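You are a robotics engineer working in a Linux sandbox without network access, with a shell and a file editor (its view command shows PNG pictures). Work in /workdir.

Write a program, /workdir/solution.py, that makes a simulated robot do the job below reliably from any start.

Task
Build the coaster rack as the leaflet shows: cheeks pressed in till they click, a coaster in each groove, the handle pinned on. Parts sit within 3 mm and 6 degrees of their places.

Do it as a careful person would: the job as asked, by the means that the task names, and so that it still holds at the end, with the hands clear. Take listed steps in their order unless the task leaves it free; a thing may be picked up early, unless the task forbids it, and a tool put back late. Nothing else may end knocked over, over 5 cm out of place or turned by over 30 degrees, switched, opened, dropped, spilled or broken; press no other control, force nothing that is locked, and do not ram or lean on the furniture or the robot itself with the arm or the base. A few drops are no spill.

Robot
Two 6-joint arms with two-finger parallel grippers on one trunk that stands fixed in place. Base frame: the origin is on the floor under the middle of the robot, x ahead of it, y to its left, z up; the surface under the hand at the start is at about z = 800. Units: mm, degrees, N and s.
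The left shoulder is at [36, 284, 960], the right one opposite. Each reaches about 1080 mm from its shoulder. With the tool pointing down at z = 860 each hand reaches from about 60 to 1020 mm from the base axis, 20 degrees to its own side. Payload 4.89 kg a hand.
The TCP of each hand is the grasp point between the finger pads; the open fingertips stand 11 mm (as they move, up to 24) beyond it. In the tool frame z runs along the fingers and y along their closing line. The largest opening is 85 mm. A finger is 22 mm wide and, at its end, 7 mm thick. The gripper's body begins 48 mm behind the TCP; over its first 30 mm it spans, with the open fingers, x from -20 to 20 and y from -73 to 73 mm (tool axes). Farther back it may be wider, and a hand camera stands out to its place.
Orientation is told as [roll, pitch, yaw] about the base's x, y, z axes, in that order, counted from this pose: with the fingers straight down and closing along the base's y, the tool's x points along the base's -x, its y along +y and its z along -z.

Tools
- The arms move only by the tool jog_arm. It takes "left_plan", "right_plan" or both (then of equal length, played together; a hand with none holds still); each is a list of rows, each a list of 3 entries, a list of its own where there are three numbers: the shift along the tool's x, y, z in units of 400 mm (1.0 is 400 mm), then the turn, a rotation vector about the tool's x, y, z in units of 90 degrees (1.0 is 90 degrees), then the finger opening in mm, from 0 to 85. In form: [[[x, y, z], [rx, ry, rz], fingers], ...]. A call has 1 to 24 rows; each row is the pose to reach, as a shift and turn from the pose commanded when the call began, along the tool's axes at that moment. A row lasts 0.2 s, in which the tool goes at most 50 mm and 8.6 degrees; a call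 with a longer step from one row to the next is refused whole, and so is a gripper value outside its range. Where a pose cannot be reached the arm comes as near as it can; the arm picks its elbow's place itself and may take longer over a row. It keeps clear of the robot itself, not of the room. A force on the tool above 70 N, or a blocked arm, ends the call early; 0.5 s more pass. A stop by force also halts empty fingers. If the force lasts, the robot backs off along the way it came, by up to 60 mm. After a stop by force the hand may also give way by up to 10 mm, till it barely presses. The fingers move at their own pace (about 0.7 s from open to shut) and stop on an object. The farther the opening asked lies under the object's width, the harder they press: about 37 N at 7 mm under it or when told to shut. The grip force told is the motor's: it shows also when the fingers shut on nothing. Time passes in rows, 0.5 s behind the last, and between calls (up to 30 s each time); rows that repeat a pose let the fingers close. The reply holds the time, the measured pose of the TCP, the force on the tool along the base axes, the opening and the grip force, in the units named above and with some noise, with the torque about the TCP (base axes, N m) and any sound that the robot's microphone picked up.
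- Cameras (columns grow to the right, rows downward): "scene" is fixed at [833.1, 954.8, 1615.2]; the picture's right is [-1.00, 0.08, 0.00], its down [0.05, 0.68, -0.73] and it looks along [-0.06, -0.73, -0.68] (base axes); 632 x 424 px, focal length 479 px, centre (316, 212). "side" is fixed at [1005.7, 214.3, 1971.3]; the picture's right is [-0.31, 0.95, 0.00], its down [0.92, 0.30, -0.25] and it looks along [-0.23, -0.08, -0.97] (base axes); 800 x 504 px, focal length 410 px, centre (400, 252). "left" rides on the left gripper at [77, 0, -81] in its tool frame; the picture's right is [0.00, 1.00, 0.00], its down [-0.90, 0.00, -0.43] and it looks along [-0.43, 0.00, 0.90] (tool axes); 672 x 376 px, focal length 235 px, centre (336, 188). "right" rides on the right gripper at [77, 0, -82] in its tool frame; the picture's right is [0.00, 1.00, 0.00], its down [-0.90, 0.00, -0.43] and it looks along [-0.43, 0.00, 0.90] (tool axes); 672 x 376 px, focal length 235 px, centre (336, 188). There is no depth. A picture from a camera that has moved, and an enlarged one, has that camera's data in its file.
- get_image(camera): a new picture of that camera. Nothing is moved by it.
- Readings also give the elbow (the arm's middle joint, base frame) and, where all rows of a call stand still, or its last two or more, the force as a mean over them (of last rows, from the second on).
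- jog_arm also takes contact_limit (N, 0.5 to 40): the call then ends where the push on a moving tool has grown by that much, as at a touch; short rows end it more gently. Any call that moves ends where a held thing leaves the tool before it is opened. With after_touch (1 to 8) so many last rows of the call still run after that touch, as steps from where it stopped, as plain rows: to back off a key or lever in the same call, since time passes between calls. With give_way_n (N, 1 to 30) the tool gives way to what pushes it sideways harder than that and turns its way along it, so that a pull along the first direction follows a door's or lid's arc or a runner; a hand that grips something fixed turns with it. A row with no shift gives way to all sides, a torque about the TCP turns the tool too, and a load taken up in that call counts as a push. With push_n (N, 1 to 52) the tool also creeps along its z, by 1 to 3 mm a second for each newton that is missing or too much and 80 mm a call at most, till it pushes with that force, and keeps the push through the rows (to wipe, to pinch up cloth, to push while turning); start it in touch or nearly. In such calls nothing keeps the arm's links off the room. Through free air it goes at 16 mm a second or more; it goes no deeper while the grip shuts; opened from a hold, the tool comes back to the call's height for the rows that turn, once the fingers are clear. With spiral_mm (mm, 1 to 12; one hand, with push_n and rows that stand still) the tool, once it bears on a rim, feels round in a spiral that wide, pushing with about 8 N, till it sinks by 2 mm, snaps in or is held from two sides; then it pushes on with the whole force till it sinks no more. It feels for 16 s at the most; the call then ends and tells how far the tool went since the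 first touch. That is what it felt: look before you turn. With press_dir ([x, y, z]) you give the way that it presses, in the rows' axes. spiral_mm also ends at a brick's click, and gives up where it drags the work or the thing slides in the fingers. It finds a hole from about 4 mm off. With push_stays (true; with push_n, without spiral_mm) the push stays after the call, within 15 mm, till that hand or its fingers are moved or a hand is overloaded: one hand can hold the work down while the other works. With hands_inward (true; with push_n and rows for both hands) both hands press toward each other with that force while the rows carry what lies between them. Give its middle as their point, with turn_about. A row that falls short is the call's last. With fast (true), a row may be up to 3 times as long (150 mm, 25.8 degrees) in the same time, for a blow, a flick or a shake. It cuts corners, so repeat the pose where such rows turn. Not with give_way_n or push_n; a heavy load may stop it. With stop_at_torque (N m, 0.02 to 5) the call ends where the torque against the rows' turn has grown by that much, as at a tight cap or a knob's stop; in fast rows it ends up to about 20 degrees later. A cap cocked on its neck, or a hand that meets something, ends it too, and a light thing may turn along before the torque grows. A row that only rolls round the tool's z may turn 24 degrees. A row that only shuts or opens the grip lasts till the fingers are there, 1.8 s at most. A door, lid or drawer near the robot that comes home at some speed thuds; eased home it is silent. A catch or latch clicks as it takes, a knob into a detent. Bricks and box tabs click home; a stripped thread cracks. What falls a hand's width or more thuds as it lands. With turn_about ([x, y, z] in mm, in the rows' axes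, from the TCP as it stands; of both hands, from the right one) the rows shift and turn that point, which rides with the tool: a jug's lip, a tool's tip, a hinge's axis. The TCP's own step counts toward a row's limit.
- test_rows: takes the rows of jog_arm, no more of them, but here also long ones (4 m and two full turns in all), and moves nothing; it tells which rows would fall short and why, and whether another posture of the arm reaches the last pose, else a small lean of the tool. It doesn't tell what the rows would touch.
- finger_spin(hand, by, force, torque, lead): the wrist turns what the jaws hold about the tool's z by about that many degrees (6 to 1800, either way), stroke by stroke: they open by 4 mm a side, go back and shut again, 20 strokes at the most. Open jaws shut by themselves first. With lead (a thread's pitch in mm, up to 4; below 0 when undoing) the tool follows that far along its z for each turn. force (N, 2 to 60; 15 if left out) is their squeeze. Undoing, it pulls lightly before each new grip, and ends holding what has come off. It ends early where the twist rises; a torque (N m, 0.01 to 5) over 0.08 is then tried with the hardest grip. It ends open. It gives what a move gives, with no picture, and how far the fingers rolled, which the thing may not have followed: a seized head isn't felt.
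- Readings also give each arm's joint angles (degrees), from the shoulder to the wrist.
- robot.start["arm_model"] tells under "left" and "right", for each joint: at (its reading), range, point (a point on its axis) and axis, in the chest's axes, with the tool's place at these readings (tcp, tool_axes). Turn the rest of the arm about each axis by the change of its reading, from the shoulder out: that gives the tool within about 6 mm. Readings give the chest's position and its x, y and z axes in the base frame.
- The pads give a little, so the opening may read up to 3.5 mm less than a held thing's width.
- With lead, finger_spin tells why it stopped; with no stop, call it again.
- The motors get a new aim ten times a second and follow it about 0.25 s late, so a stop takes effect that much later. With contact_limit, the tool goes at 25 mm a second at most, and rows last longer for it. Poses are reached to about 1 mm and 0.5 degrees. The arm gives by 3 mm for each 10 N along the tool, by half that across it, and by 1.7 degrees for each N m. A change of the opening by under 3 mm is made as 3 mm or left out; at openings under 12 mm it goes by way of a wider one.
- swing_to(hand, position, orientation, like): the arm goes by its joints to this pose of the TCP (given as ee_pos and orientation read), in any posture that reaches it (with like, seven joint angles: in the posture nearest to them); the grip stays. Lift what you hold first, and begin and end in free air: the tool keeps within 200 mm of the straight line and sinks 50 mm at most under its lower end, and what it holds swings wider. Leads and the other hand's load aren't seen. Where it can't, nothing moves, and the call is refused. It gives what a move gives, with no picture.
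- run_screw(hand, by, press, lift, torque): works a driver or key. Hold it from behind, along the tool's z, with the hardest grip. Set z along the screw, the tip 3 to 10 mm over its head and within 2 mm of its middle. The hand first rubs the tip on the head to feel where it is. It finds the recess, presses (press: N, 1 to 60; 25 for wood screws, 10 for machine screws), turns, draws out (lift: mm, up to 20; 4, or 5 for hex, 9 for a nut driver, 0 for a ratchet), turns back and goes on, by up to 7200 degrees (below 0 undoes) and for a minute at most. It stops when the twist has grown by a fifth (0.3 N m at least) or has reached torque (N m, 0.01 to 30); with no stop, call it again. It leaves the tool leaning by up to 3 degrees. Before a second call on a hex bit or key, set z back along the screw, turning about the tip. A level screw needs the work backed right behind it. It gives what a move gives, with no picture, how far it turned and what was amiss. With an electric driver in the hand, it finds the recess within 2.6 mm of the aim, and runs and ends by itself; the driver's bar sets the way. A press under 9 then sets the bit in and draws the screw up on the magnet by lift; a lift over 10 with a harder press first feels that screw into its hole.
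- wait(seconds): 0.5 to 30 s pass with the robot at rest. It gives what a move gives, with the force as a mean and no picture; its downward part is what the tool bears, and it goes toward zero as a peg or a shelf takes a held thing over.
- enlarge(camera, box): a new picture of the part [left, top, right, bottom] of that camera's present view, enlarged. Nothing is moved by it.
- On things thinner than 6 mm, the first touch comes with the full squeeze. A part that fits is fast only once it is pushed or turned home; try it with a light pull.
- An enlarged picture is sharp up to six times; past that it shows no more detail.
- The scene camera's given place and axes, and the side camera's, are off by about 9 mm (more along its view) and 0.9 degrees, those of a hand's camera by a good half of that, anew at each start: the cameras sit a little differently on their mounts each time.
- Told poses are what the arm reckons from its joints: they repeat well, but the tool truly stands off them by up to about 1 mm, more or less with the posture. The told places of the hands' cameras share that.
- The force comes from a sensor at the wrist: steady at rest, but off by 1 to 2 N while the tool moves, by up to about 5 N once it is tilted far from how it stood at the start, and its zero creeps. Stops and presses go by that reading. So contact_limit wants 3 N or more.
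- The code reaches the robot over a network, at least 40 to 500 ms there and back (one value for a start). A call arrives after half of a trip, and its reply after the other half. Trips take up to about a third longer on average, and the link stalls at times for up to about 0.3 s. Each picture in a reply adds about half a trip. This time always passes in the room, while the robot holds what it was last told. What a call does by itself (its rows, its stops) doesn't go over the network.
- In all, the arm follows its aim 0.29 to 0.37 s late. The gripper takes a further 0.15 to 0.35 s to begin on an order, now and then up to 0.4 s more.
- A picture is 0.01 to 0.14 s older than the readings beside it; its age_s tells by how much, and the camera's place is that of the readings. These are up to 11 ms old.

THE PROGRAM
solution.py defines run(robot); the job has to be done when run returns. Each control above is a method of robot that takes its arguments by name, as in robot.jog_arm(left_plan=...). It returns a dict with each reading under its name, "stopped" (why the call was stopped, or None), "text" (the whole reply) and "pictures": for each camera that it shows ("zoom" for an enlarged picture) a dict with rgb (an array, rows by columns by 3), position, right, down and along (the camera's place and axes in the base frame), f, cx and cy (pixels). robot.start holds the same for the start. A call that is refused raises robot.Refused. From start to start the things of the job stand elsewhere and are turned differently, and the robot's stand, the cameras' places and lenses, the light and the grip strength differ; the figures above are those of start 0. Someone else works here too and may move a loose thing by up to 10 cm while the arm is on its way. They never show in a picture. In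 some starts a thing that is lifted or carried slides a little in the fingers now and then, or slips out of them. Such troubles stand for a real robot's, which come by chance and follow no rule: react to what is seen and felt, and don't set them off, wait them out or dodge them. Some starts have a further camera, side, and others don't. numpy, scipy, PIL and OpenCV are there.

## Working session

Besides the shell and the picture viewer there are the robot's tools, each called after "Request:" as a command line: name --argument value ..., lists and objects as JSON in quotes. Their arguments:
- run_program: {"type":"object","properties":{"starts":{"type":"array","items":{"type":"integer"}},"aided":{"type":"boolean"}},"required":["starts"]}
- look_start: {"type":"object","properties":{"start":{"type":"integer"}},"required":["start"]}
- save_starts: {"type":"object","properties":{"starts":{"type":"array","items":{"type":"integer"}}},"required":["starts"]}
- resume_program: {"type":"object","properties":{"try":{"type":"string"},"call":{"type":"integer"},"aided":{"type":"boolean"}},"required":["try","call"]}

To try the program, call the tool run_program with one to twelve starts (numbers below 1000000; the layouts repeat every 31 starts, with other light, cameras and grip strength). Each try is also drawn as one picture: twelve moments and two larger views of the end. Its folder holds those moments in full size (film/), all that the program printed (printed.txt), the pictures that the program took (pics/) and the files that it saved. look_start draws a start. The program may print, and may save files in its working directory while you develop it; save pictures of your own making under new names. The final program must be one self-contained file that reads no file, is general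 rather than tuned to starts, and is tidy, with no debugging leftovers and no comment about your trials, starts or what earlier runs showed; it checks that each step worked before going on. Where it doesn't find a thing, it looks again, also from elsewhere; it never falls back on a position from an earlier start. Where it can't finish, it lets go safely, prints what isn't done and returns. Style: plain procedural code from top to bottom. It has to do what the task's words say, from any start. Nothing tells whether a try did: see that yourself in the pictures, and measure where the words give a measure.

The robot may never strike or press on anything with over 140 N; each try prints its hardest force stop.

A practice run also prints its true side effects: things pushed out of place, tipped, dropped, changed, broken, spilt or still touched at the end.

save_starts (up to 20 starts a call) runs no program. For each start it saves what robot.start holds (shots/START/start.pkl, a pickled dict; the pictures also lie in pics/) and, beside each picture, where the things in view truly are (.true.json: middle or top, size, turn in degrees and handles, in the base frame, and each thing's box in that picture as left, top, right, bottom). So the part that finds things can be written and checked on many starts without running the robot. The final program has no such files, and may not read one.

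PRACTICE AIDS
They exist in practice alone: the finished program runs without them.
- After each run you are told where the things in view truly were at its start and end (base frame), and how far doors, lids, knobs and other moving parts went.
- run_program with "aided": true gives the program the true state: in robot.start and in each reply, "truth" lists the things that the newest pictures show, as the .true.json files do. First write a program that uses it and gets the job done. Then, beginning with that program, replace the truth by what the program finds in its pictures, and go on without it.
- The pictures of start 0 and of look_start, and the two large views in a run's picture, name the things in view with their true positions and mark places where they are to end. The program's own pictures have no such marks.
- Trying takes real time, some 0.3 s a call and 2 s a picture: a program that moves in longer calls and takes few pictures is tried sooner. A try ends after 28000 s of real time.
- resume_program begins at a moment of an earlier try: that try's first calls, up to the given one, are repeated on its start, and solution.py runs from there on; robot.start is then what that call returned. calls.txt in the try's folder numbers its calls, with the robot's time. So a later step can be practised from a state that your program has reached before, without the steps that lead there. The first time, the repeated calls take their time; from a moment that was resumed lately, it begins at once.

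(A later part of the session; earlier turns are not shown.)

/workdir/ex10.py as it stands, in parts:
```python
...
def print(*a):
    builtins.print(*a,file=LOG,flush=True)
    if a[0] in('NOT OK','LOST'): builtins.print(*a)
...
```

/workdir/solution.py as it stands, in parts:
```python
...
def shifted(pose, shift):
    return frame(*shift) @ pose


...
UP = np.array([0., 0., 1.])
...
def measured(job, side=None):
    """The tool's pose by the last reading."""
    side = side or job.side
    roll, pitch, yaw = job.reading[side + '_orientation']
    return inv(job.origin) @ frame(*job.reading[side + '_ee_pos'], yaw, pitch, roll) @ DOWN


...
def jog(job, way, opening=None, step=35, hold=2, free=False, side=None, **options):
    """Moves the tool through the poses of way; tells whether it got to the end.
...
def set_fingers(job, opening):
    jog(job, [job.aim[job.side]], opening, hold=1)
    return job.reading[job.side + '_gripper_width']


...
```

Request:
resume_program --try "029_start207" --call 118 --aided true

```text
start 207: the program ran to its end; ended at 220 s after 4 calls; force stops 0; side effects: none; picture: runs/030_start207/film.png
truly, at the start (base frame, mm): oiled coaster middle [445.0, 794.0, 859.0], turned -90.0 degrees; oiled coaster middle [445.0, 758.0, 859.0], turned -90.0 degrees; oiled coaster middle [445.0, 722.0, 859.0], turned -90.0 degrees; oiled coaster middle [445.0, 686.0, 859.0], turned -90.0 degrees; tusk pin middle [334.0, 378.0, 811.0], turned 39.0 degrees; tusk pin middle [455.0, 174.0, 807.0], turned -27.0 degrees; rack handle middle [510.0, 322.0, 817.0], turned -89.0 degrees; rack cheek middle [445.0, 369.0, 884.0], turned -90.0 degrees; rack cheek middle [445.0, 321.0, 884.0], turned -90.0 degrees; rack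 foot middle [417.0, 525.0, 819.0], turned -90.0 degrees; rack kit board middle [445.0, 525.0, 811.0], turned -90.0 degrees; cork scrap middle [707.0, 13.0, 879.0], turned -90.0 degrees; cork scrap middle [727.0, 11.0, 879.0], turned -90.0 degrees; short grey plastic strip middle [620.0, -18.0, 808.0], turned -90.0 degrees; black suction head middle [753.0, 105.0, 885.0], turned -90.0 degrees; grey plastic plate middle [656.0, -19.0, 807.0], turned -90.0 degrees
truly, at the end (base frame, mm): oiled coaster middle [445.0, 794.0, 859.0], turned -90.0 degrees; oiled coaster middle [445.0, 758.0, 859.0], turned -90.0 degrees; oiled coaster middle [445.0, 722.0, 859.0], turned -90.0 degrees; oiled coaster middle [445.0, 686.0, 859.0], turned -90.0 degrees; tusk pin middle [372.0, 292.0, 816.0], turned -90.0 degrees; tusk pin middle [455.0, 174.0, 807.0], turned -27.0 degrees; rack handle middle [510.0, 322.0, 817.0], turned -89.0 degrees; rack cheek middle [417.0, 604.0, 890.0], turned -90.0 degrees; rack cheek middle [417.0, 446.0, 890.0], turned -90.0 degrees; rack foot middle [417.0, 525.0, 819.0], turned -90.0 degrees; rack kit board middle [445.0, 525.0, 811.0], turned -90.0 degrees; fittings drawer middle [456.0, 443.0, 675.0], slid to 0.0 (shut 0.0, open 340.0); clamp pad middle [627.0, 266.0, 830.0], slid to -0.0 (shut 0.0, open 30.0); pine blank middle [672.0, 647.0, 834.0], turned -88.0 degrees; press platen middle [751.0, 357.0, 946.0], slid to -0.0 (shut 0.0, open 70.0); pine blank middle [671.0, 647.0, 822.0], turned -88.0 degrees
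truly, parts that move: fittings drawer slides from 0 (shut) to 340 (open) mm: 0 at the start, 0 to 0 on the way, 0 at the end; press platen slides from 0 (shut) to 70 (open) mm: -0 at the start, -0 to -0 on the way, -0 at the end; clamp pad slides from 0 (shut) to 30 (open) mm: -0 at the start, -0 to -0 on the way, -0 at the end; transfer pusher slides from 0 (shut) to 122 (open) mm: -0 at the start, -0 to -0 on the way, -0 at the end; packing drawer slides from 0 (shut) to 340 (open) mm: 0 at the start, 0 to 0 on the way, 0 at the end
4, -0.4, -0.2]
right_mean force: [0.51, -0.33, -0.06]
right_wrist_torque: [0.06, 0.04, 0.03]
right_gripper_width: 85.2
right_grip_force: 0.1
right_joint angles: [23.7, -43.5, 0.0, 110.4, 66.9, 90.0, 23.7]
right_elbow: [-210.9, -531.2, 1267.9]
left joints allow a turn about the tool's z of: [150.0, -200.0]
chest position: [-0.2, -0.5, 960.0]
chest axes: [[1.0, 0.0, 0.0004], [0.0, 1.0, 0.0003], [-0.0004, -0.0003, 1.0]]
heard: snap
[ 0.4  0.4 -1.6] [-0.42  0.4   1.6   0.    0.1   0.  ]
t: 218.5
left_ee_pos: [416.4, 445.4, 949.7]
left_orientation: [0.1, 0.5, 0.2]
left_wrist_force: [-0.6, 0.0, 0.7]
left_mean force: [-0.86, -0.07, 1.34]
left_wrist_torque: [0.03, -0.08, 0.04]
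left_gripper_width: 12.0
left_grip_force: 38.0
left_joint angles: [-25.9, -16.0, 0.0, 132.6, 116.2, 90.3, -25.7]
left_elbow: [-42.0, 363.1, 1368.8]
right_ee_pos: [159.8, -230.0, 1179.7]
right_orientation: [0.0, 0.0, 0.0]
right_wrist_force: [0.6, -0.3, 0.0]
right_mean force: [0.55, -0.31, -0.06]
right_wrist_torque: [0.04, 0.07, 0.03]
right_gripper_width: 85.2
right_grip_force: 0.0
right_joint angles: [23.7, -43.5, 0.0, 110.4, 66.9, 90.0, 23.7]
right_elbow: [-210.9, -531.2, 1267.9]
left joints allow a turn about the tool's z of: [150.0, -200.0]
chest position: [0.1, -0.2, 960.0]
chest axes: [[1.0, 0.0, 0.0], [0.0, 1.0, 0.0], [0.0, 0.0, 1.0]]
[ 0.5  0.4 -1.4] [-0.51  0.4   1.4   0.    0.    0.  ]
t: 219.9
left_ee_pos: [416.4, 445.4, 949.7]
left_orientation: [0.1, 0.5, 0.2]
left_wrist_force: [-0.4, -0.3, 0.3]
left_mean force: [-0.5, -0.3, 0.36]
left_wrist_torque: [0.06, -0.06, 0.01]
left_gripper_width: 17.2
left_grip_force: 0.1
left_joint angles: [-25.9, -16.0, 0.0, 132.6, 116.2, 90.3, -25.7]
left_elbow: [-42.0, 363.1, 1368.8]
right_ee_pos: [159.8, -230.0, 1179.7]
right_orientation: [0.0, 0.0, 0.0]
right_wrist_force: [0.5, -0.2, 0.0]
right_mean force: [0.54, -0.33, -0.08]
right_wrist_torque: [0.03, 0.07, 0.03]
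right_gripper_width: 85.2
right_grip_force: 0.0
right_joint angles: [23.7, -43.5, 0.0, 110.4, 66.9, 90.0, 23.7]
right_elbow: [-210.9, -531.2, 1267.9]
left joints allow a turn about the tool's z of: [150.0, -200.0]
chest position: [0.1, -0.2, 960.0]
chest axes: [[1.0, 0.0, 0.0], [0.0, 1.0, 0.0], [0.0, 0.0, 1.0]]
[{'name': 'rack cheek', 'centre': [417.0, 604.0, 890.0], 'size': [12.0, 56.0, 144.0], 'yaw': -90.0, 'tilt': 0, 'foot_top_z': [818.0, 962.0]}, {'name': 'rack cheek', 'centre': [417.0, 446.0, 890.0], 'size': [12.0, 56.0, 144.0], 'yaw': -90.0, 'tilt': 0, 'foot_top_z': [818.0, 962.0]}]
```

```bash
cd /workdir; cat src/a_* src/b_* > solution.py; cat >> solution.py <<'EOF'
def note(*a): pass
np.set_printoptions(suppress=True, linewidth=250, precision=2)
def show(r): print({k:v for k,v in r.items() if k.startswith('left') and 'joint' not in k and 'elbow' not in k or k in ('t','heard','stopped')})
def run(robot):
    show(robot.start)
    print([t['centre'] for t in robot.get_image(camera='left')['truth'] if 'cheek' in t['name']])
    show(robot.wait(seconds=1))
EOF
```

```text
(no output)
```

Request:
resume_program --try "029_start207" --call 119 --aided true

```text
start 207: the program ran to its end; ended at 219 s after 2 calls; force stops 0; side effects: cr cheek1 is still touched; picture: runs/031_start207/film.png
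truly, at the start (base frame, mm): oiled coaster middle [445.0, 794.0, 859.0], turned -90.0 degrees; oiled coaster middle [445.0, 758.0, 859.0], turned -90.0 degrees; oiled coaster middle [445.0, 722.0, 859.0], turned -90.0 degrees; oiled coaster middle [445.0, 686.0, 859.0], turned -90.0 degrees; tusk pin middle [334.0, 378.0, 811.0], turned 39.0 degrees; tusk pin middle [455.0, 174.0, 807.0], turned -27.0 degrees; rack handle middle [510.0, 322.0, 817.0], turned -89.0 degrees; rack cheek middle [445.0, 369.0, 884.0], turned -90.0 degrees; rack cheek middle [445.0, 321.0, 884.0], turned -90.0 degrees; rack foot middle [417.0, 525.0, 819.0], turned -90.0 degrees; rack kit board middle [445.0, 525.0, 811.0], turned -90.0 degrees; cork scrap middle [707.0, 13.0, 879.0], turned -90.0 degrees; cork scrap middle [727.0, 11.0, 879.0], turned -90.0 degrees; short grey plastic strip middle [620.0, -18.0, 808.0], turned -90.0 degrees; black suction head middle [753.0, 105.0, 885.0], turned -90.0 degrees; grey plastic plate middle [656.0, -19.0, 807.0], turned -90.0 degrees
truly, at the end (base frame, mm): oiled coaster middle [445.0, 794.0, 859.0], turned -90.0 degrees; oiled coaster middle [445.0, 758.0, 859.0], turned -90.0 degrees; oiled coaster middle [445.0, 722.0, 859.0], turned -90.0 degrees; oiled coaster middle [445.0, 686.0, 859.0], turned -90.0 degrees; tusk pin middle [372.0, 292.0, 816.0], turned -90.0 degrees; tusk pin middle [455.0, 174.0, 807.0], turned -27.0 degrees; rack handle middle [510.0, 322.0, 817.0], turned -89.0 degrees; rack cheek middle [417.0, 604.0, 890.0], turned -90.0 degrees; rack cheek middle [417.0, 446.0, 890.0], turned -90.0 degrees; rack foot middle [417.0, 525.0, 819.0], turned -90.0 degrees; rack kit board middle [445.0, 525.0, 811.0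], turned -90.0 degrees; fittings drawer middle [456.0, 443.0, 675.0], slid to 0.0 (shut 0.0, open 340.0); clamp pad middle [627.0, 266.0, 830.0], slid to -0.0 (shut 0.0, open 30.0); pine blank middle [672.0, 647.0, 834.0], turned -88.0 degrees; press platen middle [751.0, 357.0, 946.0], slid to -0.0 (shut 0.0, open 70.0); pine blank middle [671.0, 647.0, 822.0], turned -88.0 degrees
truly, parts that move: fittings drawer slides from 0 (shut) to 340 (open) mm: 0 at the start, 0 to 0 on the way, 0 at the end; clamp pad slides from 0 (shut) to 30 (open) mm: -0 at the start, -0 to -0 on the way, -0 at the end; press platen slides from 0 (shut) to 70 (open) mm: -0 at the start, -0 to -0 on the way, -0 at the end
{'stopped': None, 't': 216.9, 'left_ee_pos': [416.5, 445.4, 949.8], 'left_orientation': [0.1, 0.6, 0.2], 'left_wrist_force': [-4.0, -1.3, 21.1], 'left_mean force': [-4.26, -1.43, 21.04], 'left_wrist_torque': [-0.05, 0.12, 0.04], 'left_gripper_width': 12.0, 'left_grip_force': 37.8, 'heard': 'snap'}
[[417.0, 603.0, 890.0], [417.0, 445.0, 890.0]]
{'stopped': None, 't': 218.7, 'left_ee_pos': [416.8, 445.4, 949.8], 'left_orientation': [0.1, 0.5, 0.2], 'left_wrist_force': [-3.4, -1.2, 21.0], 'left_mean force': [-3.55, -1.23, 21.0], 'left_wrist_torque': [-0.01, 0.06, 0.07], 'left_gripper_width': 12.0, 'left_grip_force': 37.8}
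```

Request:
resume_program --try "029_start207" --call 120 --aided true

```text
start 207: the program ran to its end; ended at 221 s after 2 calls; force stops 0; side effects: cr cheek1 is still touched; picture: runs/032_start207/film.png
truly, at the start (base frame, mm): oiled coaster middle [445.0, 794.0, 859.0], turned -90.0 degrees; oiled coaster middle [445.0, 758.0, 859.0], turned -90.0 degrees; oiled coaster middle [445.0, 722.0, 859.0], turned -90.0 degrees; oiled coaster middle [445.0, 686.0, 859.0], turned -90.0 degrees; tusk pin middle [334.0, 378.0, 811.0], turned 39.0 degrees; tusk pin middle [455.0, 174.0, 807.0], turned -27.0 degrees; rack handle middle [510.0, 322.0, 817.0], turned -89.0 degrees; rack cheek middle [445.0, 369.0, 884.0], turned -90.0 degrees; rack cheek middle [445.0, 321.0, 884.0], turned -90.0 degrees; rack foot middle [417.0, 525.0, 819.0], turned -90.0 degrees; rack kit board middle [445.0, 525.0, 811.0], turned -90.0 degrees; cork scrap middle [707.0, 13.0, 879.0], turned -90.0 degrees; cork scrap middle [727.0, 11.0, 879.0], turned -90.0 degrees; short grey plastic strip middle [620.0, -18.0, 808.0], turned -90.0 degrees; black suction head middle [753.0, 105.0, 885.0], turned -90.0 degrees; grey plastic plate middle [656.0, -19.0, 807.0], turned -90.0 degrees
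truly, at the end (base frame, mm): oiled coaster middle [445.0, 794.0, 859.0], turned -90.0 degrees; oiled coaster middle [445.0, 758.0, 859.0], turned -90.0 degrees; oiled coaster middle [445.0, 722.0, 859.0], turned -90.0 degrees; oiled coaster middle [445.0, 686.0, 859.0], turned -90.0 degrees; tusk pin middle [372.0, 292.0, 816.0], turned -90.0 degrees; tusk pin middle [455.0, 174.0, 807.0], turned -27.0 degrees; rack handle middle [510.0, 322.0, 817.0], turned -89.0 degrees; rack cheek middle [416.0, 603.0, 890.0], turned -90.0 degrees; rack cheek middle [417.0, 445.0, 891.0], turned -90.0 degrees; rack foot middle [417.0, 524.0, 819.0], turned -90.0 degrees; rack kit board middle [445.0, 525.0, 811.0], turned -90.0 degrees; fittings drawer middle [456.0, 443.0, 675.0], slid to 0.0 (shut 0.0, open 340.0); clamp pad middle [627.0, 266.0, 830.0], slid to -0.0 (shut 0.0, open 30.0); pine blank middle [672.0, 647.0, 834.0], turned -88.0 degrees; press platen middle [751.0, 357.0, 946.0], slid to -0.0 (shut 0.0, open 70.0); pine blank middle [671.0, 647.0, 822.0], turned -88.0 degrees
truly, parts that move: fittings drawer slides from 0 (shut) to 340 (open) mm: 0 at the start, 0 to 0 on the way, 0 at the end; clamp pad slides from 0 (shut) to 30 (open) mm: -0 at the start, -0 to -0 on the way, -0 at the end; press platen slides from 0 (shut) to 70 (open) mm: -0 at the start, -0 to -0 on the way, -0 at the end
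{'stopped': None, 't': 218.7, 'left_ee_pos': [416.5, 445.4, 951.1], 'left_orientation': [0.0, 0.5, 0.5], 'left_wrist_force': [-0.7, -0.3, 0.9], 'left_mean force': [-0.56, -0.25, 0.12], 'left_wrist_torque': [0.08, -0.08, 0.02], 'left_gripper_width': 12.0, 'left_grip_force': 37.8, 'heard': 'pop'}
[[416.0, 603.0, 890.0], [417.0, 445.0, 891.0]]
{'stopped': None, 't': 220.5, 'left_ee_pos': [416.5, 445.4, 951.1], 'left_orientation': [0.0, 0.5, 0.5], 'left_wrist_force': [-0.6, -0.2, 1.4], 'left_mean force': [-0.4, -0.28, 1.37], 'left_wrist_torque': [0.05, -0.07, 0.01], 'left_gripper_width': 12.0, 'left_grip_force': 37.8}
```

```bash
cd /workdir; grep -E ' (243\.6|24[4-9]\.[0-9]) ' runs/028_start84/calls.txt; grep -E ' (174\.5|17[5-9]\.[0-9]) ' runs/028_start90/calls.txt; grep -E ' (237\.3|23[89]\.[0-9]|24[0-2]\.[0-9]) ' runs/022_start2/calls.txt; grep -rhoE "heard: .*" runs/*/printed.txt | sort | uniq -c
```

```text
115 243.6 s jog_arm
116 246.9 s jog_arm
117 248.7 s jog_arm
116 174.5 s jog_arm
117 177.6 s jog_arm
118 179.3 s jog_arm
144 237.3 s jog_arm
145 240.4 s jog_arm
146 242.1 s jog_arm
      3 heard: snap
```

Request:
resume_program --try "028_start84" --call 116 --aided true

```text
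start 84: the program ran to its end; ended at 249 s after 2 calls; force stops 0; side effects: cr cheek1 is still touched; picture: runs/033_start84/film.png
truly, at the start (base frame, mm): oiled coaster middle [911.0, 141.0, 859.0], turned -135.0 degrees; oiled coaster middle [886.0, 115.0, 859.0], turned -135.0 degrees; oiled coaster middle [861.0, 90.0, 859.0], turned -135.0 degrees; oiled coaster middle [835.0, 64.0, 859.0], turned -135.0 degrees; tusk pin middle [659.0, 28.0, 812.0], turned 126.0 degrees; tusk pin middle [513.0, -235.0, 816.0], turned 27.0 degrees; rack handle middle [794.0, -87.0, 822.0], turned 69.0 degrees; rack cheek middle [611.0, -160.0, 884.0], turned -135.0 degrees; rack cheek middle [577.0, -194.0, 884.0], turned -135.0 degrees; clamp pad middle [667.0, -361.0, 830.0], slid to -0.0 (shut 0.0, open 30.0); press platen middle [819.0, -385.0, 946.0], slid to -0.0 (shut 0.0, open 70.0); rack foot middle [701.0, -30.0, 819.0], turned -135.0 degrees; black suction head middle [642.0, -564.0, 885.0], turned -135.0 degrees; rack kit board middle [721.0, -49.0, 811.0], turned -135.0 degrees; grooved pine coaster middle [746.0, -484.0, 864.0], turned -135.0 degrees; transfer pusher middle [680.0, -565.0, 873.0], slid to -0.0 (shut 0.0, open 122.0)
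truly, at the end (base frame, mm): oiled coaster middle [911.0, 141.0, 859.0], turned -135.0 degrees; oiled coaster middle [886.0, 115.0, 859.0], turned -135.0 degrees; oiled coaster middle [861.0, 90.0, 859.0], turned -135.0 degrees; oiled coaster middle [835.0, 64.0, 859.0], turned -135.0 degrees; tusk pin middle [682.0, -193.0, 816.0], turned 45.0 degrees; tusk pin middle [513.0, -235.0, 816.0], turned 26.0 degrees; rack handle middle [794.0, -87.0, 822.0], turned 69.0 degrees; rack cheek middle [757.0, 26.0, 890.0], turned -134.0 degrees; rack cheek middle [646.0, -86.0, 890.0], turned -135.0 degrees; rack foot middle [702.0, -30.0, 819.0], turned -135.0 degrees; rack kit board middle [721.0, -49.0, 811.0], turned -135.0 degrees; fittings drawer middle [671.0, -116.0, 675.0], slid to 0.0 (shut 0.0, open 340.0); clamp pad middle [667.0, -361.0, 830.0], slid to -0.0 (shut 0.0, open 30.0); pine blank middle [968.0, -123.0, 834.0], turned -133.0 degrees; press platen middle [819.0, -385.0, 946.0], slid to -0.0 (shut 0.0, open 70.0); pine blank middle [968.0, -123.0, 822.0], turned -133.0 degrees
truly, parts that move: clamp pad slides from 0 (shut) to 30 (open) mm: -0 at the start, -0 to -0 on the way, -0 at the end; press platen slides from 0 (shut) to 70 (open) mm: -0 at the start, -0 to -0 on the way, -0 at the end; transfer pusher slides from 0 (shut) to 122 (open) mm: -0 at the start, -0 to -0 on the way, -0 at the end; fittings drawer slides from 0 (shut) to 340 (open) mm: 0 at the start, 0 to 0 on the way, 0 at the end; packing drawer slides from 0 (shut) to 340 (open) mm: 0 at the start, 0 to 0 on the way, 0 at the end
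{'stopped': None, 't': 246.9, 'left_ee_pos': [644.6, -84.7, 948.6], 'left_orientation': [0.1, -0.1, -44.9], 'left_wrist_force': [-0.5, -1.5, 15.0], 'left_mean force': [-0.55, -1.2, 15.01], 'left_wrist_torque': [0.02, 0.07, 0.01], 'left_gripper_width': 12.0, 'left_grip_force': 28.2, 'heard': 'snap'}
[[757.0, 26.0, 890.0], [646.0, -86.0, 890.0]]
{'stopped': None, 't': 249.2, 'left_ee_pos': [644.7, -84.5, 948.6], 'left_orientation': [0.1, -0.1, -44.9], 'left_wrist_force': [-0.4, -0.9, 15.4], 'left_mean force': [-0.51, -0.99, 15.14], 'left_wrist_torque': [0.01, 0.1, 0.0], 'left_gripper_width': 12.0, 'left_grip_force': 27.6}
```

Request:
resume_program --try "028_start90" --call 117 --aided true

```text
start 90: the program ran to its end; ended at 179 s after 2 calls; force stops 0; side effects: cr cheek1 is still touched; picture: runs/034_start90/film.png
truly, at the start (base frame, mm): oiled coaster middle [911.0, 141.0, 859.0], turned -135.0 degrees; oiled coaster middle [886.0, 115.0, 859.0], turned -135.0 degrees; oiled coaster middle [861.0, 90.0, 859.0], turned -135.0 degrees; oiled coaster middle [835.0, 65.0, 859.0], turned -135.0 degrees; tusk pin middle [547.0, -200.0, 816.0], turned -44.0 degrees; tusk pin middle [516.0, -309.0, 807.0], turned -53.0 degrees; rack handle middle [761.0, -127.0, 822.0], turned 42.0 degrees; rack cheek middle [611.0, -160.0, 884.0], turned -135.0 degrees; rack cheek middle [577.0, -194.0, 884.0], turned -135.0 degrees; clamp pad middle [667.0, -361.0, 830.0], slid to -0.0 (shut 0.0, open 30.0); rack foot middle [701.0, -30.0, 819.0], turned -135.0 degrees; rack kit board middle [721.0, -49.0, 811.0], turned -135.0 degrees; clear acrylic offcut middle [417.0, -493.0, 755.0], turned -153.0 degrees; short grey plastic strip middle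 [461.0, -557.0, 808.0], turned -135.0 degrees; cork scrap middle [545.0, -597.0, 879.0], turned -135.0 degrees; black suction head middle [642.0, -564.0, 885.0], turned -135.0 degrees
truly, at the end (base frame, mm): oiled coaster middle [911.0, 141.0, 859.0], turned -135.0 degrees; oiled coaster middle [886.0, 115.0, 859.0], turned -135.0 degrees; oiled coaster middle [861.0, 90.0, 859.0], turned -135.0 degrees; oiled coaster middle [835.0, 64.0, 859.0], turned -135.0 degrees; tusk pin middle [547.0, -200.0, 816.0], turned -44.0 degrees; tusk pin middle [516.0, -309.0, 807.0], turned -53.0 degrees; rack handle middle [761.0, -127.0, 822.0], turned 42.0 degrees; rack cheek middle [757.0, 26.0, 890.0], turned -134.0 degrees; rack cheek middle [646.0, -86.0, 890.0], turned -135.0 degrees; rack foot middle [701.0, -30.0, 819.0], turned -135.0 degrees; rack kit board middle [721.0, -49.0, 811.0], turned -135.0 degrees; fittings drawer middle [671.0, -115.0, 675.0], slid to 0.0 (shut 0.0, open 340.0); clamp pad middle [667.0, -361.0, 830.0], slid to -0.0 (shut 0.0, open 30.0); pine blank middle [968.0, -123.0, 834.0], turned -133.0 degrees; press platen middle [819.0, -385.0, 946.0], slid to -0.0 (shut 0.0, open 70.0); pine blank middle [968.0, -123.0, 822.0], turned -133.0 degrees
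truly, parts that move: clamp pad slides from 0 (shut) to 30 (open) mm: -0 at the start, -0 to -0 on the way, -0 at the end; press platen slides from 0 (shut) to 70 (open) mm: -0 at the start, -0 to -0 on the way, -0 at the end; fittings drawer slides from 0 (shut) to 340 (open) mm: 0 at the start, 0 to 0 on the way, 0 at the end; transfer pusher slides from 0 (shut) to 122 (open) mm: -0 at the start, -0 to -0 on the way, -0 at the end
{'stopped': None, 't': 177.6, 'left_ee_pos': [645.2, -86.4, 949.5], 'left_orientation': [0.0, 0.2, -44.7], 'left_wrist_force': [-0.4, 0.0, 13.7], 'left_mean force': [-0.4, -0.17, 13.75], 'left_wrist_torque': [0.19, -0.01, 0.04], 'left_gripper_width': 12.0, 'left_grip_force': 23.8, 'heard': 'snap'}
[[757.0, 26.0, 890.0], [646.0, -86.0, 890.0]]
{'stopped': None, 't': 179.3, 'left_ee_pos': [645.2, -86.4, 949.5], 'left_orientation': [0.0, 0.2, -44.7], 'left_wrist_force': [-0.5, 0.1, 14.0], 'left_mean force': [-0.46, -0.13, 13.83], 'left_wrist_torque': [0.16, -0.02, 0.03], 'left_gripper_width': 12.0, 'left_grip_force': 23.9}
```

```bash
cd /workdir; cat src/a_* src/b_* > solution.py; cat >> solution.py <<'EOF'
def note(*a): pass
np.set_printoptions(suppress=True, linewidth=250, precision=2)
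def show(r): print({k.replace('left_',''):v for k,v in r.items() if k.startswith('left') and 'joint' not in k and 'elbow' not in k and 'grip' not in k and 'wrist_force' not in k or k in ('t','heard')},file=open('out.txt','a'))
def run(robot):
    job = SimpleNamespace(robot=robot, reading=robot.start, side='left', origin=np.eye(4), heard='', opening={'left': 0})
    job.aim={'left':measured(job)}
    start=job.aim['left']; show(robot.start)
    for d in (0,1,2,3,5,7,9,7,5,4,3,2,1,0,-1,-2):
        jog(job, [shifted(start, -UP * d)], step=1); print(d,end=' ',file=open('out.txt','a')); show(job.reading)
EOF
```

```text
(no output)
```

Request:
resume_program --try "028_start90" --call 116 --aided true

```text
start 90: the program ran to its end; ended at 198 s after 16 calls; force stops 0; side effects: cr cheek1 is still touched; picture: runs/035_start90/film.png
truly, at the start (base frame, mm): oiled coaster middle [911.0, 141.0, 859.0], turned -135.0 degrees; oiled coaster middle [886.0, 115.0, 859.0], turned -135.0 degrees; oiled coaster middle [861.0, 90.0, 859.0], turned -135.0 degrees; oiled coaster middle [835.0, 65.0, 859.0], turned -135.0 degrees; tusk pin middle [547.0, -200.0, 816.0], turned -44.0 degrees; tusk pin middle [516.0, -309.0, 807.0], turned -53.0 degrees; rack handle middle [761.0, -127.0, 822.0], turned 42.0 degrees; rack cheek middle [611.0, -160.0, 884.0], turned -135.0 degrees; rack cheek middle [577.0, -194.0, 884.0], turned -135.0 degrees; clamp pad middle [667.0, -361.0, 830.0], slid to -0.0 (shut 0.0, open 30.0); rack foot middle [701.0, -30.0, 819.0], turned -135.0 degrees; rack kit board middle [721.0, -49.0, 811.0], turned -135.0 degrees; clear acrylic offcut middle [417.0, -493.0, 755.0], turned -153.0 degrees; short grey plastic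 strip middle [461.0, -557.0, 808.0], turned -135.0 degrees; cork scrap middle [545.0, -597.0, 879.0], turned -135.0 degrees; black suction head middle [642.0, -564.0, 885.0], turned -135.0 degrees
truly, at the end (base frame, mm): oiled coaster middle [911.0, 141.0, 859.0], turned -135.0 degrees; oiled coaster middle [886.0, 115.0, 859.0], turned -135.0 degrees; oiled coaster middle [860.0, 90.0, 859.0], turned -135.0 degrees; oiled coaster middle [835.0, 64.0, 859.0], turned -135.0 degrees; tusk pin middle [546.0, -200.0, 816.0], turned -44.0 degrees; tusk pin middle [516.0, -309.0, 807.0], turned -53.0 degrees; rack handle middle [761.0, -127.0, 822.0], turned 42.0 degrees; rack cheek middle [757.0, 26.0, 892.0], turned -134.0 degrees; rack cheek middle [645.0, -86.0, 892.0], turned -135.0 degrees; rack foot middle [701.0, -30.0, 821.0], turned -135.0 degrees; rack kit board middle [721.0, -49.0, 811.0], turned -135.0 degrees; fittings drawer middle [671.0, -115.0, 675.0], slid to 0.0 (shut 0.0, open 340.0); clamp pad middle [667.0, -361.0, 830.0], slid to -0.0 (shut 0.0, open 30.0); press platen middle [819.0, -385.0, 946.0], slid to -0.0 (shut 0.0, open 70.0); pine blank middle [968.0, -123.0, 834.0], turned -133.0 degrees; pine blank middle [968.0, -123.0, 822.0], turned -133.0 degrees
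truly, parts that move: clamp pad slides from 0 (shut) to 30 (open) mm: -0 at the start, -0 to -0 on the way, -0 at the end; press platen slides from 0 (shut) to 70 (open) mm: -0 at the start, -0 to -0 on the way, -0 at the end; fittings drawer slides from 0 (shut) to 340 (open) mm: 0 at the start, 0 to 0 on the way, 0 at the end; transfer pusher slides from 0 (shut) to 122 (open) mm: -0 at the start, -0 to -0 on the way, -0 at the end
```

```bash
cd /workdir; cat runs/035_start90/out.txt
```

```text
{'t': 174.5, 'ee_pos': [644.4, -86.1, 951.0], 'orientation': [-0.1, 0.4, -44.7], 'wrist_torque': [0.17, -0.08, 0.04]}
0 {'t': 175.8, 'ee_pos': [644.4, -86.1, 951.0], 'orientation': [-0.1, 0.4, -44.7], 'mean force': [-0.12, -0.83, 0.73], 'wrist_torque': [0.17, -0.07, 0.04]}
1 {'t': 177.2, 'ee_pos': [644.4, -86.1, 951.0], 'orientation': [-0.1, 0.4, -44.7], 'mean force': [-0.23, -0.86, 2.66], 'wrist_torque': [0.13, -0.02, 0.03]}
2 {'t': 178.5, 'ee_pos': [644.4, -86.1, 950.9], 'orientation': [-0.1, 0.4, -44.7], 'mean force': [-0.48, -0.74, 4.6], 'wrist_torque': [0.2, -0.01, 0.04]}
3 {'t': 180.0, 'ee_pos': [644.5, -86.1, 950.9], 'orientation': [-0.1, 0.4, -44.7], 'mean force': [-0.68, -0.62, 6.58], 'wrist_torque': [0.24, -0.01, 0.03]}
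5 {'t': 181.7, 'ee_pos': [644.5, -86.1, 950.7], 'orientation': [0.0, 0.4, -44.7], 'mean force': [-1.06, -0.29, 10.38], 'wrist_torque': [0.22, 0.04, 0.03]}
7 {'t': 183.4, 'ee_pos': [644.9, -86.3, 950.6], 'orientation': [0.0, 0.3, -44.7], 'mean force': [-1.0, -0.3, 13.88], 'wrist_torque': [0.21, 0.02, 0.03]}
9 {'t': 185.1, 'ee_pos': [645.5, -86.3, 949.6], 'orientation': [0.0, 0.2, -44.7], 'mean force': [-0.19, 0.0, 13.94], 'wrist_torque': [0.17, -0.01, 0.03], 'heard': 'snap'}
7 {'t': 186.5, 'ee_pos': [645.3, -86.3, 949.7], 'orientation': [0.0, 0.2, -44.7], 'mean force': [1.19, 0.1, 11.87], 'wrist_torque': [0.14, -0.02, 0.02]}
5 {'t': 188.2, 'ee_pos': [645.2, -86.2, 949.7], 'orientation': [0.0, 0.1, -44.7], 'mean force': [1.85, -0.19, 7.94], 'wrist_torque': [0.09, -0.07, 0.01]}
4 {'t': 189.7, 'ee_pos': [645.4, -86.3, 949.7], 'orientation': [0.0, 0.2, -44.8], 'mean force': [0.32, -0.36, 6.5], 'wrist_torque': [0.11, -0.06, 0.01]}
3 {'t': 191.2, 'ee_pos': [645.2, -86.2, 949.7], 'orientation': [0.0, 0.2, -44.8], 'mean force': [1.95, -0.36, 4.25], 'wrist_torque': [0.07, -0.1, 0.0]}
2 {'t': 192.7, 'ee_pos': [645.4, -86.2, 949.7], 'orientation': [-0.1, 0.2, -44.8], 'mean force': [0.41, -0.58, 2.89], 'wrist_torque': [0.08, -0.12, 0.0]}
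1 {'t': 194.0, 'ee_pos': [644.7, -86.2, 949.7], 'orientation': [0.1, 0.1, -44.8], 'mean force': [1.94, -0.39, 0.0], 'wrist_torque': [0.13, -0.22, -0.01]}
0 {'t': 195.4, 'ee_pos': [644.9, -86.1, 949.9], 'orientation': [0.0, 0.3, -44.8], 'mean force': [0.86, -0.01, -2.43], 'wrist_torque': [0.11, -0.13, -0.01]}
-1 {'t': 196.9, 'ee_pos': [645.2, -86.0, 951.4], 'orientation': [-0.1, 0.3, -44.8], 'mean force': [0.02, -0.01, -1.91], 'wrist_torque': [0.1, -0.14, -0.01]}
-2 {'t': 198.4, 'ee_pos': [645.1, -85.7, 952.2], 'orientation': [-0.1, 0.3, -44.8], 'mean force': [0.6, 0.11, -1.9], 'wrist_torque': [0.12, -0.1, -0.01]}
```

```bash
cd /workdir; cat src/a_* src/b_* > solution.py; cat >> solution.py <<'EOF'
def note(*a): pass
np.set_printoptions(suppress=True, linewidth=250, precision=2)
def show(r): print({k.replace('left_',''):v for k,v in r.items() if k.startswith('left') and 'joint' not in k and 'elbow' not in k and 'grip_' not in k and 'mean' not in k or k in ('t','heard')},file=open('out.txt','a'))
def run(robot):
    job = SimpleNamespace(robot=robot, reading=robot.start, side='left', origin=np.eye(4), heard='', opening={'left': 0})
    job.aim={'left':measured(job)}
    start=job.aim['left']; show(robot.start)
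    set_fingers(job,17); show(job.reading)
    jog(job,[shifted(start,UP*60)]); set_fingers(job,0); show(job.reading)
    jog(job,[shifted(start,UP*25)],step=3,hold=0,contact_limit=5); show(job.reading)
    for d in (3,3,3,3):
        jog(job, [shifted(job.aim['left'], -UP * d)], step=1); show(job.reading)
    jog(job,[shifted(start,UP*70)]); show(job.reading)
EOF
```

```text
(no output)
```

Request:
resume_program --try "029_start207" --call 120 --aided true

```text
start 207: the program ran to its end; ended at 235 s after 9 calls; force stops 0; side effects: none; picture: runs/036_start207/film.png
truly, at the start (base frame, mm): oiled coaster middle [445.0, 794.0, 859.0], turned -90.0 degrees; oiled coaster middle [445.0, 758.0, 859.0], turned -90.0 degrees; oiled coaster middle [445.0, 722.0, 859.0], turned -90.0 degrees; oiled coaster middle [445.0, 686.0, 859.0], turned -90.0 degrees; tusk pin middle [334.0, 378.0, 811.0], turned 39.0 degrees; tusk pin middle [455.0, 174.0, 807.0], turned -27.0 degrees; rack handle middle [510.0, 322.0, 817.0], turned -89.0 degrees; rack cheek middle [445.0, 369.0, 884.0], turned -90.0 degrees; rack cheek middle [445.0, 321.0, 884.0], turned -90.0 degrees; rack foot middle [417.0, 525.0, 819.0], turned -90.0 degrees; rack kit board middle [445.0, 525.0, 811.0], turned -90.0 degrees; cork scrap middle [707.0, 13.0, 879.0], turned -90.0 degrees; cork scrap middle [727.0, 11.0, 879.0], turned -90.0 degrees; short grey plastic strip middle [620.0, -18.0, 808.0], turned -90.0 degrees; black suction head middle [753.0, 105.0, 885.0], turned -90.0 degrees; grey plastic plate middle [656.0, -19.0, 807.0], turned -90.0 degrees
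truly, at the end (base frame, mm): oiled coaster middle [445.0, 794.0, 859.0], turned -90.0 degrees; oiled coaster middle [445.0, 758.0, 859.0], turned -90.0 degrees; oiled coaster middle [445.0, 722.0, 859.0], turned -90.0 degrees; oiled coaster middle [445.0, 686.0, 859.0], turned -90.0 degrees; tusk pin middle [372.0, 292.0, 816.0], turned -90.0 degrees; tusk pin middle [455.0, 174.0, 807.0], turned -27.0 degrees; rack handle middle [510.0, 322.0, 817.0], turned -89.0 degrees; rack cheek middle [417.0, 604.0, 890.0], turned -90.0 degrees; rack cheek middle [417.0, 446.0, 890.0], turned -89.0 degrees; rack foot middle [417.0, 525.0, 819.0], turned -90.0 degrees; rack kit board middle [445.0, 525.0, 811.0], turned -90.0 degrees; clamp pad middle [627.0, 266.0, 830.0], slid to -0.0 (shut 0.0, open 30.0); fittings drawer middle [456.0, 443.0, 675.0], slid to 0.0 (shut 0.0, open 340.0); press platen middle [751.0, 357.0, 946.0], slid to -0.0 (shut 0.0, open 70.0); pine blank middle [672.0, 647.0, 834.0], turned -88.0 degrees; pine blank middle [671.0, 647.0, 822.0], turned -88.0 degrees
truly, parts that move: fittings drawer slides from 0 (shut) to 340 (open) mm: 0 at the start, 0 to 0 on the way, 0 at the end; clamp pad slides from 0 (shut) to 30 (open) mm: -0 at the start, -0 to -0 on the way, -0 at the end; press platen slides from 0 (shut) to 70 (open) mm: -0 at the start, -0 to -0 on the way, -0 at the end
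```

```bash
cd /workdir; cat runs/036_start207/out.txt
```

```text
{'t': 218.7, 'ee_pos': [416.5, 445.4, 951.1], 'orientation': [0.0, 0.5, 0.5], 'wrist_force': [-0.7, -0.3, 0.9], 'wrist_torque': [0.08, -0.08, 0.02], 'gripper_width': 12.0, 'heard': 'pop'}
{'t': 220.2, 'ee_pos': [416.5, 445.3, 950.0], 'orientation': [0.0, 0.5, 0.5], 'wrist_force': [-0.2, -0.3, -0.2], 'wrist_torque': [0.05, -0.03, 0.01], 'gripper_width': 17.2}
{'t': 223.4, 'ee_pos': [416.3, 445.3, 1010.1], 'orientation': [0.0, 0.5, 0.5], 'wrist_force': [-0.3, -0.2, -0.7], 'wrist_torque': [0.03, -0.03, 0.0], 'gripper_width': 0.0}
{'t': 226.1, 'ee_pos': [416.8, 445.7, 987.0], 'orientation': [0.0, 0.5, 0.5], 'wrist_force': [-0.3, -0.3, 1.1], 'wrist_torque': [0.04, -0.08, 0.01], 'gripper_width': 0.0}
{'t': 227.9, 'ee_pos': [416.6, 445.2, 986.7], 'orientation': [0.1, 0.3, 0.5], 'wrist_force': [0.2, -0.1, 7.3], 'wrist_torque': [0.04, -0.14, 0.01], 'gripper_width': 0.0}
{'t': 229.7, 'ee_pos': [416.5, 445.1, 985.6], 'orientation': [0.1, 0.2, 0.5], 'wrist_force': [-0.8, -0.3, 12.9], 'wrist_torque': [0.04, -0.2, 0.02], 'gripper_width': 0.0, 'heard': 'snap'}
{'t': 231.5, 'ee_pos': [416.9, 445.1, 985.5], 'orientation': [0.1, 0.2, 0.5], 'wrist_force': [-2.3, -1.2, 20.6], 'wrist_torque': [0.04, -0.08, 0.02], 'gripper_width': 0.0}
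{'t': 233.2, 'ee_pos': [417.0, 445.2, 985.3], 'orientation': [0.2, 0.2, 0.5], 'wrist_force': [-2.8, -1.6, 28.0], 'wrist_torque': [0.0, 0.02, 0.04], 'gripper_width': 0.0}
{'t': 234.9, 'ee_pos': [415.6, 445.2, 1021.2], 'orientation': [0.0, 0.5, 0.5], 'wrist_force': [-0.7, -0.4, -0.4], 'wrist_torque': [0.06, -0.09, -0.01], 'gripper_width': 0.0}
```

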